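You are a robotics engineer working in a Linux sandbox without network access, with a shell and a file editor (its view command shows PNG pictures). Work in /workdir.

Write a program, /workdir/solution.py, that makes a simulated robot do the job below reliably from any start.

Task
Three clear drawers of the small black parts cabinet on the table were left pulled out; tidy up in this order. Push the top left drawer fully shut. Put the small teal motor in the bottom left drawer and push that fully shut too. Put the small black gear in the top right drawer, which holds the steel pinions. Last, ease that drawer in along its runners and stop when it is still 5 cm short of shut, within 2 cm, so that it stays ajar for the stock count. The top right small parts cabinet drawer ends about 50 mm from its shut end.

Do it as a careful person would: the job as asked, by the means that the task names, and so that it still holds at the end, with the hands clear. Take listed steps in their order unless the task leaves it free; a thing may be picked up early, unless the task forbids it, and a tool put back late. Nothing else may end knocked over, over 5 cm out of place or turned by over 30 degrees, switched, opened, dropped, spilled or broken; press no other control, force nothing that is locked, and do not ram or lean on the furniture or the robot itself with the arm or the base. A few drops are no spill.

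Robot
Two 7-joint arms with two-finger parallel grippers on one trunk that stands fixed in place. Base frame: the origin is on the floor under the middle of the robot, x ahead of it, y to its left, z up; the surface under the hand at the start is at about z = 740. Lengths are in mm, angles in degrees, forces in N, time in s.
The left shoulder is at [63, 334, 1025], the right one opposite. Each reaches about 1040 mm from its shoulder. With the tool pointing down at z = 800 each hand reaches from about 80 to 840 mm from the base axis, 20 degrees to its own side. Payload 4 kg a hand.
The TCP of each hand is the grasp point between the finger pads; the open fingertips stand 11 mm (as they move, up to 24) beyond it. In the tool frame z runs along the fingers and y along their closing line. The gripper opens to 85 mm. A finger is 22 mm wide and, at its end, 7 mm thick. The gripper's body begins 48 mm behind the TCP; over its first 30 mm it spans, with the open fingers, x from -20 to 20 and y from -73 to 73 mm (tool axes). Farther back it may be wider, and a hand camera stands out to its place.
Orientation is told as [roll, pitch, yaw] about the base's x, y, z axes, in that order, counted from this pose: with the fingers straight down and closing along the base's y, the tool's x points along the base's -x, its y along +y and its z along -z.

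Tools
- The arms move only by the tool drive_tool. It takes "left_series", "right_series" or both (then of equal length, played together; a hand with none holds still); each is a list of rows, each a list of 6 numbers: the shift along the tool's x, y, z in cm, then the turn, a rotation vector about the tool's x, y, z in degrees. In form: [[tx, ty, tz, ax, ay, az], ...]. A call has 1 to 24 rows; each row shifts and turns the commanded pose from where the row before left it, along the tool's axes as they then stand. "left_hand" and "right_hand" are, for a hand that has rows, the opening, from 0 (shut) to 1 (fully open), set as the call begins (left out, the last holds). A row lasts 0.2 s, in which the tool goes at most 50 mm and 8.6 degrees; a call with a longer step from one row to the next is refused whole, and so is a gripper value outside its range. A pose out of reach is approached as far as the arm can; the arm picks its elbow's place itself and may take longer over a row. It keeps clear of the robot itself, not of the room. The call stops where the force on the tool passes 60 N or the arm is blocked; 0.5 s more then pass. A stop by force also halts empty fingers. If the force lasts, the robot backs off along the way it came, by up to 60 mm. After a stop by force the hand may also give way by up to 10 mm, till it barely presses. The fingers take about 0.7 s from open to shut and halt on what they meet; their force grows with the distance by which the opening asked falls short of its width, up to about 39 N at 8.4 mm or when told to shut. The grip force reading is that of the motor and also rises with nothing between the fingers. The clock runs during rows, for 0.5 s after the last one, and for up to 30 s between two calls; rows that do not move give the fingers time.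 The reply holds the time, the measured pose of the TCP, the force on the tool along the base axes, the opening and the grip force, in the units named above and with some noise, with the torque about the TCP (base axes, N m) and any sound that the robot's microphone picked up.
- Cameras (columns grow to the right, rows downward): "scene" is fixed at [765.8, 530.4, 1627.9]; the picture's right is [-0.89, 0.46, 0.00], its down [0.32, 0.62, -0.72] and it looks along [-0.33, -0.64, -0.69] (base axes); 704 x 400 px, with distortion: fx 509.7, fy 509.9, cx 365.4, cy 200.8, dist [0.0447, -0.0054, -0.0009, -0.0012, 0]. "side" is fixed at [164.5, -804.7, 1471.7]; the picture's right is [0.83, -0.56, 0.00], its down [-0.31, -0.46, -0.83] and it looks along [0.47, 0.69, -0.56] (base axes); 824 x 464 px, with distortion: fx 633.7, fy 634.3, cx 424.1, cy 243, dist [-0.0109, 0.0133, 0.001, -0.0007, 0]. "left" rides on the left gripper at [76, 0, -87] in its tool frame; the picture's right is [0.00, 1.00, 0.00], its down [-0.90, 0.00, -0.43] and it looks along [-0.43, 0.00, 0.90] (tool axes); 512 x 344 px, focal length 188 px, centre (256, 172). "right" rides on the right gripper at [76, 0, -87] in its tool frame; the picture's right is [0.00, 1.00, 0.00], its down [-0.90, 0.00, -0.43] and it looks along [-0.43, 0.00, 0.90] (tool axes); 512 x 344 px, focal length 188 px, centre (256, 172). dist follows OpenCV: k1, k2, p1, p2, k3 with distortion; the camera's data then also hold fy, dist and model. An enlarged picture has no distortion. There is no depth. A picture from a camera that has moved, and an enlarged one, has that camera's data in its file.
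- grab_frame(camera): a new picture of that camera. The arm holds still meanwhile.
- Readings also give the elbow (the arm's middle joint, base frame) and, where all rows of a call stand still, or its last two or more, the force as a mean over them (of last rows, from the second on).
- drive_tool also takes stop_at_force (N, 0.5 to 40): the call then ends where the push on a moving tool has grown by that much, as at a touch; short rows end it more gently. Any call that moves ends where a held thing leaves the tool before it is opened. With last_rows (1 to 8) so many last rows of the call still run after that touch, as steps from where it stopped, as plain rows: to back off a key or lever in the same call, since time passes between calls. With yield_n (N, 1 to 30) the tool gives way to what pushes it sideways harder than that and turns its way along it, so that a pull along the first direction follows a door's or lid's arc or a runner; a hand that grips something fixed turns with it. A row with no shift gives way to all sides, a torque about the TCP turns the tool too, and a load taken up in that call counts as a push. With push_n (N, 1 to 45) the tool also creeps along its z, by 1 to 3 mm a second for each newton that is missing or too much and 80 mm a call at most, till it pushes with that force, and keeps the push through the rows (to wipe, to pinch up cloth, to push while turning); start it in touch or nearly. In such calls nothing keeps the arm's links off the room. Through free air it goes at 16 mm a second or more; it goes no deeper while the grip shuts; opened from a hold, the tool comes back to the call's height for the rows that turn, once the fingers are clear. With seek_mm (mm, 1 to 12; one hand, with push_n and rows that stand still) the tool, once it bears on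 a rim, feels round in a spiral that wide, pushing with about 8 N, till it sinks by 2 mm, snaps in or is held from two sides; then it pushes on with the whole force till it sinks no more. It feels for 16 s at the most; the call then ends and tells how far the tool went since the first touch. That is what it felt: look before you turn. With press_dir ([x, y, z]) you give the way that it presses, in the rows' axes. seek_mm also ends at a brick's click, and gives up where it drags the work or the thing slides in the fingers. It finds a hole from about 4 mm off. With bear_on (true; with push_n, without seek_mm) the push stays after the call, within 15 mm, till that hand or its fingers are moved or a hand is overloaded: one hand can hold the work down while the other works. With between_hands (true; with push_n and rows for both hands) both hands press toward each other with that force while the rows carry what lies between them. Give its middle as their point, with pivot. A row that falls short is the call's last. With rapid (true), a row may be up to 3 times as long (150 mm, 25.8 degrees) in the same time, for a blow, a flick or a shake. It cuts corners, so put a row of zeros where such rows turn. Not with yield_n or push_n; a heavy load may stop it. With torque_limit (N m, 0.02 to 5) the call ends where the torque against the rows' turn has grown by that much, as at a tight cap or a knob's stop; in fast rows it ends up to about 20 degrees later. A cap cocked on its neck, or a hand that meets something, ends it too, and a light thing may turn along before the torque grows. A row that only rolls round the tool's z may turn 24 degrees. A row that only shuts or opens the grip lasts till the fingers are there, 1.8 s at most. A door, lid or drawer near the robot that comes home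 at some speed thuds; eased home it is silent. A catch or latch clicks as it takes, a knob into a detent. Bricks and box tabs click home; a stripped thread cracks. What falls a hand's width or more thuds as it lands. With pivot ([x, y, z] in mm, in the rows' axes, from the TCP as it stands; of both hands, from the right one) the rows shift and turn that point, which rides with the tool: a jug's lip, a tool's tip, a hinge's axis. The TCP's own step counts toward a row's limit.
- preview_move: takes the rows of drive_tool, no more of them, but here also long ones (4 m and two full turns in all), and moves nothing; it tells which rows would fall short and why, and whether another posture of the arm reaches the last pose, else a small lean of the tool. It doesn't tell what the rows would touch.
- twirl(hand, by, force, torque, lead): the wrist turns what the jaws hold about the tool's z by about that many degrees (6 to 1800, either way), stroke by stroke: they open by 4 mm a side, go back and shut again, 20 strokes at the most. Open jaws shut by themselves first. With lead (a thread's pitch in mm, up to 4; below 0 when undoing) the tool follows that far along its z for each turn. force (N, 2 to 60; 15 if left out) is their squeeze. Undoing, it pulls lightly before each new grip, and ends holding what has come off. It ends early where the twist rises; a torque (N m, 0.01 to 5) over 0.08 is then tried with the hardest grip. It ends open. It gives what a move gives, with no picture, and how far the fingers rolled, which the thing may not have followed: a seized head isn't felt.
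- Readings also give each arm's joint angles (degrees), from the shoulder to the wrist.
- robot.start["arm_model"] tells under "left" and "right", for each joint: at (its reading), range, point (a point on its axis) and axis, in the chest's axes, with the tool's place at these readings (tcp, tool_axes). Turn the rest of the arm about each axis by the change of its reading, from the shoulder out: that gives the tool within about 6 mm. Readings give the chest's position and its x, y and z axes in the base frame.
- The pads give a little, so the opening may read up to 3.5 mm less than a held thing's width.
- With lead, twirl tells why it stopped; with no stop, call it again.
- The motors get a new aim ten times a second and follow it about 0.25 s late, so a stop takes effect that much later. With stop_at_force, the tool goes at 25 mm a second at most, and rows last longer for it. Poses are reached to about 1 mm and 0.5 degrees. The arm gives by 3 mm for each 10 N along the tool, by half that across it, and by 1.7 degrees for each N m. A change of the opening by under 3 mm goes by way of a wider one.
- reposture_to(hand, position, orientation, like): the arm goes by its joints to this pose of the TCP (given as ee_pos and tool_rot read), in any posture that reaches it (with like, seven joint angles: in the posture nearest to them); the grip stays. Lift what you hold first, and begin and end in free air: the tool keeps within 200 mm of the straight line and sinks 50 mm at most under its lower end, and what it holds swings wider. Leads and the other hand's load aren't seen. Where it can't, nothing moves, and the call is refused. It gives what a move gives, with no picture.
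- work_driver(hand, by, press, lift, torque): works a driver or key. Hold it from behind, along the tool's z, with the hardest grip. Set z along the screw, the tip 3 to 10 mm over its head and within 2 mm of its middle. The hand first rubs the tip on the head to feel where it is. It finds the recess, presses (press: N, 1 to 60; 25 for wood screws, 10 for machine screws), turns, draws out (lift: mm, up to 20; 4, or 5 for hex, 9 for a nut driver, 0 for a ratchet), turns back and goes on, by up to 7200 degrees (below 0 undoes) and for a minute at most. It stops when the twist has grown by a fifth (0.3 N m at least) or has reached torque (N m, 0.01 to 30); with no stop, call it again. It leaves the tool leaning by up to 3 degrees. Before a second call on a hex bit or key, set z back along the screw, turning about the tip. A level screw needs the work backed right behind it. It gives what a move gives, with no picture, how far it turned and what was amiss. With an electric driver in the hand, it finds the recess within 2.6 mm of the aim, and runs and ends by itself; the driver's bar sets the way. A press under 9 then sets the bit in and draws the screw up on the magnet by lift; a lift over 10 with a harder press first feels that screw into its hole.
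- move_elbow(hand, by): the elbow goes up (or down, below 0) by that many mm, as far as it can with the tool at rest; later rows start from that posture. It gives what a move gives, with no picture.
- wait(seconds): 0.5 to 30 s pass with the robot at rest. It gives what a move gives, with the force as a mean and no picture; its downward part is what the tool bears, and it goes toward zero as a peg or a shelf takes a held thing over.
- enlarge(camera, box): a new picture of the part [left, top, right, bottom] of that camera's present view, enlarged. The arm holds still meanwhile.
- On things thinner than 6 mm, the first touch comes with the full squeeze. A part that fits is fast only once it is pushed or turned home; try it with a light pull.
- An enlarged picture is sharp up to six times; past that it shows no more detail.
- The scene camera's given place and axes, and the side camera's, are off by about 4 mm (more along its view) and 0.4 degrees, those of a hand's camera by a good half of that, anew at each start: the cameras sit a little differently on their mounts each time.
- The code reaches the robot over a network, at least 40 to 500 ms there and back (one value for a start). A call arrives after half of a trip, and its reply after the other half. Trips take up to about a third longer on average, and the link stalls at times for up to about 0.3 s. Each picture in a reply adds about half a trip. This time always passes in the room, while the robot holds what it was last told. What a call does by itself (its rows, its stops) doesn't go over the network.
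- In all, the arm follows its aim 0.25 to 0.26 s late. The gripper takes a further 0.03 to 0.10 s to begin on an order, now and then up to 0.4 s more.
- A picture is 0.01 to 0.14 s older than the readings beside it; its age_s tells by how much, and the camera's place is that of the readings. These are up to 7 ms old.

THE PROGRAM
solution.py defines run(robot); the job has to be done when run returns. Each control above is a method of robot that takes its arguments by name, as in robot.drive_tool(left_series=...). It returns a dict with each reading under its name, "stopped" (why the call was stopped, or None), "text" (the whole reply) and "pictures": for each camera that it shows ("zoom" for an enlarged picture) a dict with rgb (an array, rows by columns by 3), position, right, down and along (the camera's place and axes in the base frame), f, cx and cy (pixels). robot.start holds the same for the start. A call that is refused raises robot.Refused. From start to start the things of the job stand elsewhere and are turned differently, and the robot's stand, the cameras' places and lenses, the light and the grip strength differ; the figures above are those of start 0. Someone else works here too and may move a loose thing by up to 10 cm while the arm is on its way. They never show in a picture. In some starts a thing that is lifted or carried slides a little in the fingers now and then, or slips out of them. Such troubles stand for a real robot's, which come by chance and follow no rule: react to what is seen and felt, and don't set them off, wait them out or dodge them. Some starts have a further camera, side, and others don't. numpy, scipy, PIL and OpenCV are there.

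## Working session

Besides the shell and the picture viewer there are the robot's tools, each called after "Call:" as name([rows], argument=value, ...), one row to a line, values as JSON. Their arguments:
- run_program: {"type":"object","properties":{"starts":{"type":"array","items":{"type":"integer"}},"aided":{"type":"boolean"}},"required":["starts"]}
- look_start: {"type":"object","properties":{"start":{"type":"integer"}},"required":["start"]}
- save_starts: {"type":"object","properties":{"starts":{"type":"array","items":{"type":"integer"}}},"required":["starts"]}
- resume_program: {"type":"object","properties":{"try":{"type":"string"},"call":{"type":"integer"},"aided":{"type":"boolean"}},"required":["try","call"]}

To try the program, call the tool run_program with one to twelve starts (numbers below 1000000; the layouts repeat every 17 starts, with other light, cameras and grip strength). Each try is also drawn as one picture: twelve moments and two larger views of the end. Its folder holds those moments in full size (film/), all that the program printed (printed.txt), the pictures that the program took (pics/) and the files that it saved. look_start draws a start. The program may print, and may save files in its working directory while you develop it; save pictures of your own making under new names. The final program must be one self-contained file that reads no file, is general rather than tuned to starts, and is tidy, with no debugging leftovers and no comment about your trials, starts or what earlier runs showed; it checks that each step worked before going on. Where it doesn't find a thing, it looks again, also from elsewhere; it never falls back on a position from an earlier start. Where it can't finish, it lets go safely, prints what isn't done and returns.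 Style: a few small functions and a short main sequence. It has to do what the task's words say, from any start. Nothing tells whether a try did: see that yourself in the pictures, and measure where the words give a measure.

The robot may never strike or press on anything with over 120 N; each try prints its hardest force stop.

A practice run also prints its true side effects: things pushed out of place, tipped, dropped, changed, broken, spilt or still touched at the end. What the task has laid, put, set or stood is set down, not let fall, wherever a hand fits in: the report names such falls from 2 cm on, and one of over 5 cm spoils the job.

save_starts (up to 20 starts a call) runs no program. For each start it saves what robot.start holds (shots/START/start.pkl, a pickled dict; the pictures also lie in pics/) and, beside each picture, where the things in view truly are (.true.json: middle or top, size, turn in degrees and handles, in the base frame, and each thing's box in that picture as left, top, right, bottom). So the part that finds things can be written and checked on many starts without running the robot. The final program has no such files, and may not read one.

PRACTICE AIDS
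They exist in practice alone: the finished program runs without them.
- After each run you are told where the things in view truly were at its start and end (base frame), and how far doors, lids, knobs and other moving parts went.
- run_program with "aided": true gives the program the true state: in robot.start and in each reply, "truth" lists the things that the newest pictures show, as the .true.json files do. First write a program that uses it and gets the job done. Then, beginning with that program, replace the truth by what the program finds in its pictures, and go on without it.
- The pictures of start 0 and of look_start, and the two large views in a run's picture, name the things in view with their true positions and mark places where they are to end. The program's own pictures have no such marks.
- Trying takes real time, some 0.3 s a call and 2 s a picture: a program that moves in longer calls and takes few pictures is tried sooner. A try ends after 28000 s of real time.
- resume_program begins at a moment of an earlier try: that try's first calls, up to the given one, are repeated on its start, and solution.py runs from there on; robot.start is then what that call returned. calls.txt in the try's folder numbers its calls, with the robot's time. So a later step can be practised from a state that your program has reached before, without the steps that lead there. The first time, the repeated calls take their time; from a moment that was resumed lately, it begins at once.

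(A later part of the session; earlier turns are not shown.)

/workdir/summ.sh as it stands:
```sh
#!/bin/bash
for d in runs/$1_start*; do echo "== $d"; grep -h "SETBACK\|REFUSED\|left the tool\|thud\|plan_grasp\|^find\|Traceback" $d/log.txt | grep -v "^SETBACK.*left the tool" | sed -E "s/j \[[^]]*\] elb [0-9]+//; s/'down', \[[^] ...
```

```bash
cd /workdir && ./summ.sh 018 | head -80 && ls runs/018_start87 && cat runs/018_start87/log.txt | head -120
```

```text
== runs/018_start85
find#53 ([410.0, 154.0, 740.0], 80.5, ([415.0, 153.0, 756.0], -9.0, 0))
plan_grasp#54 ('right', 'az', 80, 'lean', 20, 'tilt', 15, 'legs', 5)
find#115 ([361.0, -145.5, 740.0], -4.0, ([361.0, -146.0, 746.0], -40.0, 0))
plan_grasp#116 ('right', 'az', 62, 'lean', 16, 'tilt', 15, 'legs', 5)
  #128 t=221.9 r grip [534.3, -309.7, 935.2] gap 51.1   thud
SETBACK INJECTED gear 0.55 at [-296.0, -29.0, 195.0]
find#173 ([540.9, -309.0, 740.0], -12.0, ([544.0, -312.0, 764.0], -101.0, 0))
plan_grasp#174 ('right', 'az', -27, 'lean', 16, 'tilt', 15, 'legs', 5)
SETBACK something is in the way beside the gear
find#227 ([540.9, -309.0, 740.0], 6.0, ([544.0, -312.0, 764.0], -101.0, 0))
plan_grasp#228 ('right', 'az', -27, 'lean', 16, 'tilt', 15, 'legs', 5)
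SETBACK something is in the way beside the gear
find#281 ([540.4, -308.5, 740.0], 0.0, ([544.0, -312.0, 764.0], -101.0, 0))
plan_grasp#282 ('right', 'az', -27, 'lean', 16, 'tilt', 15, 'legs', 5)
== runs/018_start87
find#53 ([323.0, 59.5, 740.0], -7.5, ([326.0, 60.0, 756.0], 83.0, 0))
plan_grasp#54 ('right', 'az', -7, 'lean', 20, 'tilt', 15, 'legs', 5)
  #65 t=107.3 r go [337.2, 57.2, 838.8] gap 0.2  stopped in row 5 (right hand): the held thing left the tool 
find#85 ([325.0, 56.5, 740.0], -4.0, ([329.0, 57.0, 756.0], 87.0, 0))
plan_grasp#86 ('right', 'az', -4, 'lean', 20, 'tilt', 15, 'legs', 5)
SETBACK the motor did not get down
find#127 ([322.5, 57.0, 740.0], -2.0, ([327.0, 57.0, 756.0], 88.0, 0))
plan_grasp#128 ('right', 'az', -2, 'lean', 20, 'tilt', 15, 'legs', 5)
  #140 t=197.4 r go [505.2, -27.4, 848.9] gap 0.0  stopped in row 9 (right hand): the held thing left the tool thud
find#160 ([386.0, 20.5, 740.0], -11.5, ([388.0, 22.0, 756.0], 79.0, 0))
plan_grasp#163 ('right', 'az', -12, 'lean', 20, 'tilt', 15, 'legs', 5)
SETBACK the motor did not get down
find#204 ([388.5, 18.5, 740.0], -15.0, ([389.0, 20.0, 756.0], 78.0, 0))
plan_grasp#207 ('right', 'az', -15, 'lean', 20, 'tilt', 15, 'legs', 5)
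SETBACK the motor did not get down
find#248 ([388.0, 16.5, 740.0], -11.0, ([390.0, 18.0, 756.0], 79.0, 0))
plan_grasp#251 ('right', 'az', -11, 'lean', 20, 'tilt', 15, 'legs', 5)
SETBACK the motor did not get down
find#292 ([388.5, 18.0, 740.0], -15.0, ([389.0, 19.0, 756.0], 79.0, 0))
plan_grasp#293 ('right', 'az', -15, 'lean', 20, 'tilt', 15, 'legs', 5)
SETBACK the motor did not get down
find#334 ([387.5, 19.0, 740.0], -15.5, ([388.0, 20.0, 756.0], 78.0, 0))
plan_grasp#335 ('right', 'az', -16, 'lean', 20, 'tilt', 15, 'legs', 5)
SETBACK the motor did not get down
SETBACK the motor is not in the bottom left drawer (the motor did not get down)
== runs/018_start88
find#53 ([378.5, 257.5, 740.0], 9.5, ([382.0, 259.0, 756.0], -80.0, 0))
plan_grasp#54 ('left', 'az', -171, 'lean', 20, 'tilt', 15, 'legs', 5)
find#116 ([346.0, 27.0, 740.0], 4.0, ([346.0, 26.0, 746.0], 30.0, 0))
plan_grasp#117 ('right', 'az', 52, 'lean', 16, 'tilt', 15, 'legs', 5)
SETBACK the gear is not where it was
find#145 ([276.0, 47.5, 740.0], -12.0, ([275.0, 46.0, 746.0], 24.0, 0))
plan_grasp#146 ('right', 'az', 91, 'lean', 16, 'tilt', 15, 'legs', 5)
  #158 t=253.9 r grip [486.3, -161.3, 933.7] gap 52.5   thud
SETBACK INJECTED gear 0.55 at [-293.0, -31.0, 194.0]
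find#182 ([484.7, -162.2, 756.0], -6.0, ([486.0, -163.0, 764.0], -63.0, 0))
plan_grasp#183 ('right', 'az', -8, 'lean', 16, 'tilt', 15, 'legs', 5)
SETBACK the gear is not where it was
find#217 ([484.7, -162.2, 756.0], -6.0, ([486.0, -163.0, 764.0], -63.0, 0))
plan_grasp#218 ('right', 'az', -8, 'lean', 16, 'tilt', 15, 'legs', 5)
SETBACK the gear is not where it was
find#252 ([484.2, -161.7, 756.0], -6.0, ([486.0, -163.0, 764.0], -63.0, 0))
plan_grasp#253 ('right', 'az', -8, 'lean', 16, 'tilt', 15, 'legs', 5)
SETBACK the gear is not where it was
find#287 ([484.7, -161.7, 756.0], 6.0, ([486.0, -163.0, 764.0], -63.0, 0))
plan_grasp#288 ('right', 'az', -8, 'lean', 16, 'tilt', 15, 'legs', 5)
== runs/018_start93
find#56 ([473.0, -5.5, 740.0], -84.5, ([476.0, -2.0, 756.0], -174.0, 0))
plan_grasp#57 ('right', 'az', 96, 'lean', 20, 'tilt', 15, 'legs', 5)
find#119 ([572.0, -105.0, 740.0], 8.0, ([577.0, -106.0, 746.0], -177.0, 0))
plan_grasp#120 ('right', 'az', 24, 'lean', 16, 'tilt', 15, 'legs', 5)
  #132 t=262.0 r grip [524.6, -332.9, 961.3] gap 51.4   thud
SETBACK INJECTED gear 0.7 at [-273.0, -33.0, 221.0]
find#180 ([521.9, -331.7, 740.0], 12.0, ([529.0, -334.0, 764.0], 99.0, 0))
plan_grasp#181 ('right', 'az', -60, 'lean', 16, 'tilt', 15, 'legs', 5)
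SETBACK something is in the way beside the gear
find#237 ([521.9, -331.7, 740.0], -10.0, ([529.0, -334.0, 764.0], 99.0, 0))
plan_grasp#238 ('right', 'az', -60, 'lean', 16, 'tilt', 15, 'legs', 5)
SETBACK something is in the way beside the gear
find#292 ([521.9, -331.7, 740.0], 12.0, ([529.0, -334.0, 764.0], 99.0, 0))
plan_grasp#293 ('right', 'az', -60, 'lean', 16, 'tilt', 15, 'legs', 5)
== runs/018_start97
find#53 ([455.5, 147.5, 740.0], -63.5, ([455.0, 145.0, 756.0], -154.0, 0))
plan_grasp#54 ('left', 'az', -64, 'lean', 20, 'tilt', 15, 'legs', 5)
calls.txt
film
film.png
log.txt
pics
printed.txt
rec.pkl
solution.py
  #1 t=0.8 l grip [348.2, 142.2, 1136.1] gap 85.3 j [11, 5, -25, 81, 2, 94, 145] elb 1443  
  #2 t=8.4 l park [380.0, 370.1, 1227.1] gap 85.3 j [-5, 4, 3, 64, 0, 112, 8] elb 1445  
  #3 t=9.2 r grip [397.9, -230.6, 1136.0] gap 85.1 j [-31, 11, -59, 79, 10, 95, 153] elb 1438  
  #4 t=17.3 r park [380.1, -370.1, 1227.2] gap 85.1 j [-8, 4, -1, 64, 0, 112, 8] elb 1444  
mount_error[#5 0.1s] [0.0, 2.0, 2.1]
mount_error[#6 0.1s] [-0.2, 0.3, 2.9]
  #7 t=19.9 l go [499.7, 329.9, 1270.4] gap 85.3 j [-3, -18, 12, 101, -28, 50, 40] elb 1428  
  #8 t=22.0 r go [499.8, -329.7, 1269.2] gap 85.1 j [-3, -18, 11, 101, -28, 49, 39] elb 1427  
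cabinet_guesses[#12 1.0s] ['[885.0, -135.0] yaw 0 None', '[875.9, -43.6] yaw 10 None', '[864.1, -507.2] yaw -5 None']
read_labels[#13 1.7s] ('[876.0, -129.5] yaw -0.5 [80.0, 109.5, 109.5]', [0.15, 0.39, 0.21, 0.38], [80.0, 110.0, 110.0])
  #14 t=26.0 l grip [499.7, 330.1, 1270.3] gap 85.3 j [-3, -18, 12, 101, -28, 50, 40] elb 1426  
  #15 t=29.9 l park [380.0, 369.5, 1226.7] gap 85.3 j [-3, 4, 4, 65, 0, 111, 8] elb 1444  
  #16 t=30.6 r grip [499.8, -329.4, 1269.3] gap 85.1 j [-3, -18, 11, 101, -28, 49, 39] elb 1425  
  #17 t=34.5 r park [380.1, -370.0, 1226.9] gap 85.1 j [-3, 4, 5, 65, 0, 112, 8] elb 1442  
  #19 t=38.7 r go [615.3, -194.7, 1001.3] gap 85.1 j [3, 16, -14, 105, 11, 25, 80] elb 1430  
  #22 t=40.0 r go [615.7, -195.6, 1128.6] gap 85.1 j [-1, 10, -18, 87, 5, 48, 86] elb 1439  
  #23 t=40.8 r grip [616.0, -195.8, 1128.4] gap 85.1 j [-1, 10, -18, 87, 5, 48, 86] elb 1439  
  #24 t=45.5 r park [380.0, -370.5, 1226.9] gap 85.1 j [-7, 4, 0, 64, 0, 111, 8] elb 1444  
read_labels[#24 1.8s] ('[886.5, -127.5] yaw -0.5 [81.5, 113.5, 110.5]', [0.31, 0.36, 0.23, 0.12], [80.0, 110.0, 110.0])
  #26 t=48.7 r grip [380.2, -370.3, 1226.8] gap 0.1 j [-7, 4, 0, 64, 0, 111, 8] elb 1444  
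  #27 t=51.3 r go [683.3, -56.5, 1131.0] gap 0.1 j [44, 21, 8, 87, 51, 37, -71] elb 1421  
  #28 t=52.6 r go [757.9, -57.2, 1000.5] gap 0.1 j [45, 36, 20, 89, 64, 18, -90] elb 1361  
  #29 t=54.0 r go [772.8, -59.3, 941.3] gap 0.1 j [51, 45, 32, 90, 70, 8, -104] elb 1320  
  #30 t=58.3 r feel [860.9, -58.4, 940.6] gap 0.1 j [32, 51, 10, 70, 59, 19, -80] elb 1292  click
  #31 t=60.0 r feel [863.3, -58.3, 941.7] gap 0.1 j [32, 51, 9, 69, 59, 20, -79] elb 1290 stopped in row 5 (right hand): touch 
  #32 t=61.1 r go [845.4, -57.5, 940.1] gap 0.1 j [36, 49, 16, 75, 62, 16, -86] elb 1298  
  #33 t=63.8 r go [679.6, -54.5, 1130.5] gap 0.1 j [44, 20, 8, 88, 53, 36, -72] elb 1419  
  #34 t=65.4 r grip [679.5, -54.3, 1130.4] gap 85.4 j [44, 20, 8, 88, 53, 36, -72] elb 1419  
  #35 t=70.2 r park [380.3, -370.1, 1227.1] gap 85.4 j [-1, 4, 8, 65, -1, 112, 8] elb 1446  
  #37 t=74.3 r go [613.6, -183.0, 997.0] gap 85.4 j [4, 16, -15, 105, 14, 25, 76] elb 1431  
  #40 t=75.7 r go [613.7, -183.5, 1131.0] gap 85.4 j [0, 11, -19, 86, 8, 49, 83] elb 1439  
  #41 t=76.5 r grip [613.9, -184.0, 1131.6] gap 85.4 j [0, 11, -19, 86, 8, 49, 83] elb 1439  
  #42 t=81.0 r park [379.9, -370.7, 1226.8] gap 85.4 j [-8, 4, 0, 65, 0, 111, 8] elb 1443  
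read_labels[#42 1.7s] ('[886.0, -127.5] yaw 0.0 [-2.0, 112.0, 111.0]', [0.68, 0.31, 0.26, 0.13], [-0.0, 110.0, 110.0])
  #44 t=86.0 r go [737.2, -68.9, 1044.8] gap 85.4 j [25, 39, -4, 55, 18, 61, -34] elb 1355  
  #47 t=87.2 r go [737.3, -69.0, 1130.5] gap 85.4 j [26, 40, -4, 36, 17, 78, -29] elb 1349  
  #48 t=88.0 r grip [737.5, -69.3, 1130.5] gap 85.4 j [26, 40, -4, 36, 17, 77, -29] elb 1349  
  #49 t=90.7 r park [379.2, -370.1, 1227.1] gap 85.4 j [-6, 4, 2, 64, 0, 112, 7] elb 1444  
recognise[#49 0.1s] ('motor', 'near', [831.0, -70.0, 752.0], 'no', [831.0, -70.0, 751.5], 0.0, 0.0, ([326.0, 60.0, 756.0], 83.0, 0))
recognise[#51 0.2s] ('motor', 'near', [321.0, 58.0, 740.0], 'YES', [323.0, 59.5, 740.0], -7.5, 0.69, ([326.0, 60.0, 756.0], 83.0, 0))
recognise[#53 0.1s] ('motor', 'near', [326.0, 60.0, 740.0], 'YES', [326.5, 54.5, 740.0], -7.5, 0.5, ([326.0, 60.0, 756.0], 83.0, 0))
find[#53 0.5s] ([323.0, 59.5, 740.0], -7.5, ([326.0, 60.0, 756.0], 83.0, 0))
choose_spot[#53 0.0s] [-57.0, -3.0, -18.0, 0.0]
plan_grasp[#54 0.0s] ('right', 'az', -7, 'lean', 20, 'tilt', 15, 'down', [837.3, -75.4, 770.7], 'legs', 5)
  #55 t=95.4 r go [330.0, 58.8, 977.5] gap 85.4 j [47, 24, -31, 93, 34, 68, -96] elb 1411  
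  #56 t=97.3 r grip [330.3, 59.9, 977.6] gap 56.4 j [47, 24, -31, 93, 34, 68, -96] elb 1411  
  #57 t=98.8 r go [331.8, 57.0, 831.5] gap 56.4 j [52, 35, -24, 106, 47, 48, -113] elb 1371  
recognise[#59 0.1s] ('motor', 'near', [323.0, 60.0, 740.0], 'YES', [328.5, 59.0, 740.0], -6.0, 0.53, ([326.0, 60.0, 756.0], 83.0, 0))
  #60 t=100.0 r go [336.4, 57.9, 813.2] gap 56.4 j [52, 37, -23, 107, 50, 46, -114] elb 1361  
  #61 t=103.4 r feel [337.0, 57.2, 758.4] gap 56.4 j [54, 43, -19, 109, 57, 39, -122] elb 1333  
recognise[#63 0.1s] ('motor', 'near', [328.0, 59.0, 740.0], 'YES', [327.0, 59.5, 740.0], -7.5, 0.69, ([326.0, 60.0, 756.0], 83.0, 0))
  #64 t=105.3 r grip [337.0, 57.4, 758.9] gap 38.3 j [54, 43, -19, 109, 57, 39, -122] elb 1334  
  #65 t=107.3 r go [337.2, 57.2, 838.8] gap 0.2 j [50, 34, -25, 106, 47, 48, -110] elb 1375 stopped in row 5 (right hand): the held thing left the tool 
SETBACK the right hand did not get there (stopped in row 5 (right hand): the held thing left the tool; the commanded pose is now the measured one)
  #66 t=109.3 r go [336.6, 56.3, 1128.9] gap 0.2 j [45, 19, -33, 71, 30, 90, -82] elb 1423  
  #67 t=110.8 r grip [336.5, 56.4, 1128.8] gap 85.3 j [45, 19, -33, 71, 30, 90, -82] elb 1424  
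  #68 t=116.1 r park [379.6, -370.1, 1227.0] gap 85.3 j [-10, 4, -3, 64, 0, 111, 7] elb 1445  
  #70 t=119.5 r go [738.0, -67.5, 1049.7] gap 85.3 j [26, 39, -3, 54, 18, 61, -33] elb 1352  
  #73 t=120.8 r go [737.2, -69.0, 1130.3] gap 85.3 j [26, 40, -4, 38, 16, 76, -29] elb 1349  
  #74 t=121.5 r grip [737.2, -68.9, 1130.3] gap 85.3 j [26, 40, -4, 38, 16, 76, -29] elb 1349  
  #75 t=124.1 r park [379.7, -370.1, 1227.1] gap 85.3 j [-6, 4, 2, 65, 0, 111, 8] elb 1444  
recognise[#75 0.2s] ('motor', 'near', [831.0, -70.0, 752.0], 'no', [831.0, -70.0, 751.5], 0.0, 0.0, ([329.0, 57.0, 756.0], 87.0, 0))
recognise[#77 0.1s] ('motor', 'near', [322.0, 54.0, 740.0], 'YES', [325.0, 56.5, 740.0], -4.0, 0.68, ([329.0, 57.0, 756.0], 87.0, 0))
recognise[#78 0.1s] ('motor', 'near', [497.0, -27.0, 740.0], 'no', [497.4, -27.1, 740.0], 0.0, 0.0, ([329.0, 57.0, 756.0], 87.0, 0))
recognise[#79 0.1s] ('motor', 'near', [582.0, -39.0, 740.0], 'no', [582.3, -39.2, 740.0], 0.0, 0.0, ([329.0, 57.0, 756.0], 87.0, 0))
recognise[#80 0.0s] ('motor', 'near', [667.0, -51.0, 740.0], 'no', [667.3, -51.3, 740.0], 0.0, 0.0, ([329.0, 57.0, 756.0], 87.0, 0))
recognise[#80 0.0s] ('motor', 'near', [752.0, -63.0, 740.0], 'no', [752.3, -63.4, 740.0], 0.0, 0.0, ([329.0, 57.0, 756.0], 87.0, 0))
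recognise[#80 0.0s] ('motor', 'near', [837.0, -75.0, 740.0], 'no', [837.3, -75.4, 740.0], 0.0, 0.0, ([329.0, 57.0, 756.0], 87.0, 0))
recognise[#82 0.2s] ('motor', 'near', [330.0, 57.0, 740.0], 'YES', [329.5, 51.5, 740.0], -2.0, 0.46, ([329.0, 57.0, 756.0], 87.0, 0))
recognise[#83 0.1s] ('motor', 'near', [497.0, -27.0, 740.0], 'no', [497.4, -27.1, 740.0], 0.0, 0.0, ([329.0, 57.0, 756.0], 87.0, 0))
recognise[#84 0.1s] ('motor', 'near', [582.0, -39.0, 740.0], 'no', [582.3, -39.2, 740.0], 0.0, 0.0, ([329.0, 57.0, 756.0], 87.0, 0))
recognise[#85 0.0s] ('motor', 'near', [667.0, -51.0, 740.0], 'no', [667.3, -51.3, 740.0], 0.0, 0.0, ([329.0, 57.0, 756.0], 87.0, 0))
recognise[#85 0.0s] ('motor', 'near', [752.0, -63.0, 740.0], 'no', [752.3, -63.4, 740.0], 0.0, 0.0, ([329.0, 57.0, 756.0], 87.0, 0))
recognise[#85 0.0s] ('motor', 'near', [837.0, -75.0, 740.0], 'no', [837.3, -75.4, 740.0], 0.0, 0.0, ([329.0, 57.0, 756.0], 87.0, 0))
find[#85 1.1s] ([325.0, 56.5, 740.0], -4.0, ([329.0, 57.0, 756.0], 87.0, 0))
choose_spot[#85 0.0s] [-57.0, -3.0, -18.0, 0.0]
plan_grasp[#86 0.0s] ('right', 'az', -4, 'lean', 20, 'tilt', 15, 'down', [837.3, -75.4, 770.7], 'legs', 5)
  #87 t=130.0 r go [335.4, 55.7, 976.7] gap 85.3 j [46, 23, -30, 94, 34, 66, -92] elb 1411  
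  #88 t=131.9 r grip [334.6, 56.0, 975.8] gap 56.4 j [46, 23, -30, 94, 34, 66, -92] elb 1411  
  #89 t=133.3 r go [331.3, 55.3, 836.3] gap 56.4 j [51, 34, -24, 107, 47, 47, -110] elb 1376  
recognise[#91 0.1s] ('motor', 'near', [325.0, 56.0, 740.0], 'YES', [331.5, 56.0, 740.0], -2.0, 0.55, ([329.0, 57.0, 756.0], 87.0, 0))
  #92 t=134.5 r go [340.2, 56.2, 810.9] gap 56.4 j [52, 36, -22, 109, 51, 42, -111] elb 1364  
  #93 t=137.8 r feel [339.7, 56.7, 755.4] gap 56.4 j [55, 42, -18, 110, 59, 36, -120] elb 1341  
recognise[#95 0.1s] ('motor', 'near', [332.0, 56.0, 740.0], 'YES', [329.5, 56.5, 740.0], -4.0, 0.67, ([329.0, 57.0, 756.0], 87.0, 0))
  #96 t=139.8 r grip [339.8, 56.7, 755.9] gap 37.9 j [54, 42, -18, 110, 59, 36, -120] elb 1339  
  #97 t=141.3 r go [339.0, 56.3, 836.7] gap 37.9 j [50, 34, -24, 107, 48, 46, -108] elb 1380  
  #98 t=144.7 r go [676.8, -20.6, 853.2] gap 37.5 j [29, 50, -16, 71, 46, 53, -83] elb 1296  
  #99 t=146.5 r go [836.8, -77.9, 848.0] gap 37.5 j [21, 68, -20, 31, 42, 65, -57] elb 1183  
  #100 t=147.9 r go [839.7, -74.6, 807.6] gap 37.5 j [21, 70, -18, 34, 42, 61, -59] elb 1169  
  #101 t=148.9 r feel [838.5, -74.8, 807.9] gap 37.5 j [21, 71, -18, 33, 42, 61, -59] elb 1166 stopped in row 2 (right hand): touch 
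SETBACK the motor did not get down
  #102 t=149.7 r go [839.6, -74.3, 807.9] gap 37.5 j [21, 71, -18, 33, 42, 61, -59] elb 1167  
  #103 t=152.2 r go [676.6, -19.4, 850.8] gap 37.5 j [30, 50, -15, 70, 45, 53, -82] elb 1294  
  #104 t=157.0 r go [339.8, 54.6, 779.3] gap 37.5 j [56, 39, -16, 110, 53, 37, -114] elb 1356  
  #105 t=160.0 r feel [338.9, 56.7, 761.2] gap 37.5 j [57, 41, -14, 110, 55, 34, -117] elb 1342 stopped in row 12 (right hand): touch 
  #106 t=161.0 r grip [338.8, 56.7, 761.2] gap 45.1 j [57, 41, -14, 110, 55, 34, -117] elb 1342  
  #107 t=161.9 r go [339.3, 54.6, 780.4] gap 45.1 j [56, 39, -16, 110, 52, 38, -114] elb 1353  
  #108 t=164.1 r go [337.4, 55.7, 1129.0] gap 45.1 j [47, 17, -29, 72, 28, 88, -77] elb 1426  
  #109 t=165.3 r grip [337.6, 55.4, 1129.1] gap 85.1 j [47, 17, -29, 72, 28, 88, -77] elb 1426  
  #110 t=170.3 r park [379.7, -370.0, 1227.6] gap 85.1 j [-8, 4, -1, 64, 0, 111, 7] elb 1444  
  #112 t=173.7 r go [735.3, -65.5, 1048.9] gap 85.1 j [25, 38, -4, 55, 19, 61, -34] elb 1359  
  #115 t=174.8 r go [735.3, -66.2, 1128.4] gap 85.1 j [26, 40, -5, 38, 17, 76, -29] elb 1348  
  #116 t=175.6 r grip [736.5, -66.9, 1129.0] gap 85.1 j [26, 40, -5, 38, 17, 76, -29] elb 1347  
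  #117 t=178.2 r park [379.5, -370.1, 1227.7] gap 85.1 j [-6, 4, 2, 65, 0, 111, 7] elb 1441  
recognise[#117 0.2s] ('motor', 'near', [831.0, -70.0, 752.0], 'no', [831.0, -70.0, 751.5], 0.0, 0.0, ([327.0, 57.0, 756.0], 88.0, 0))
recognise[#119 0.2s] ('motor', 'near', [321.0, 55.0, 740.0], 'YES', [322.5, 57.0, 740.0], -2.0, 0.7, ([327.0, 57.0, 756.0], 88.0, 0))
recognise[#120 0.2s] ('motor', 'near', [497.0, -27.0, 740.0], 'no', [497.4, -27.1, 740.0], 0.0, 0.0, ([327.0, 57.0, 756.0], 88.0, 0))
recognise[#121 0.2s] ('motor', 'near', [582.0, -39.0, 740.0], 'no', [582.3, -39.2, 740.0], 0.0, 0.0, ([327.0, 57.0, 756.0], 88.0, 0))
recognise[#122 0.0s] ('motor', 'near', [667.0, -51.0, 740.0], 'no', [667.3, -51.3, 740.0], 0.0, 0.0, ([327.0, 57.0, 756.0], 88.0, 0))
recognise[#122 0.0s] ('motor', 'near', [752.0, -63.0, 740.0], 'no', [752.3, -63.4, 740.0], 0.0, 0.0, ([327.0, 57.0, 756.0], 88.0, 0))
recognise[#122 0.0s] ('motor', 'near', [837.0, -75.0, 740.0], 'no', [837.3, -75.4, 740.0], 0.0, 0.0, ([327.0, 57.0, 756.0], 88.0, 0))
recognise[#124 0.2s] ('motor', 'near', [328.0, 58.0, 740.0], 'YES', [327.5, 52.0, 740.0], -2.0, 0.47, ([327.0, 57.0, 756.0], 88.0, 0))
recognise[#125 0.2s] ('motor', 'near', [497.0, -27.0, 740.0], 'no', [497.4, -27.1, 740.0], 0.0, 0.0, ([327.0, 57.0, 756.0], 88.0, 0))
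recognise[#126 0.1s] ('motor', 'near', [582.0, -39.0, 740.0], 'no', [582.3, -39.2, 740.0], 0.0, 0.0, ([327.0, 57.0, 756.0], 88.0, 0))
recognise[#127 0.0s] ('motor', 'near', [667.0, -51.0, 740.0], 'no', [667.3, -51.3, 740.0], 0.0, 0.0, ([327.0, 57.0, 756.0], 88.0, 0))
recognise[#127 0.0s] ('motor', 'near', [752.0, -63.0, 740.0], 'no', [752.3, -63.4, 740.0], 0.0, 0.0, ([327.0, 57.0, 756.0], 88.0, 0))
recognise[#127 0.0s] ('motor', 'near', [837.0, -75.0, 740.0], 'no', [837.3, -75.4, 740.0], 0.0, 0.0, ([327.0, 57.0, 756.0], 88.0, 0))
find[#127 1.2s] ([322.5, 57.0, 740.0], -2.0, ([327.0, 57.0, 756.0], 88.0, 0))
choose_spot[#127 0.0s] [-57.0, -3.0, -18.0, 0.0]
plan_grasp[#128 0.0s] ('right', 'az', -2, 'lean', 20, 'tilt', 15, 'down', [837.3, -75.4, 770.7], 'legs', 5)
```

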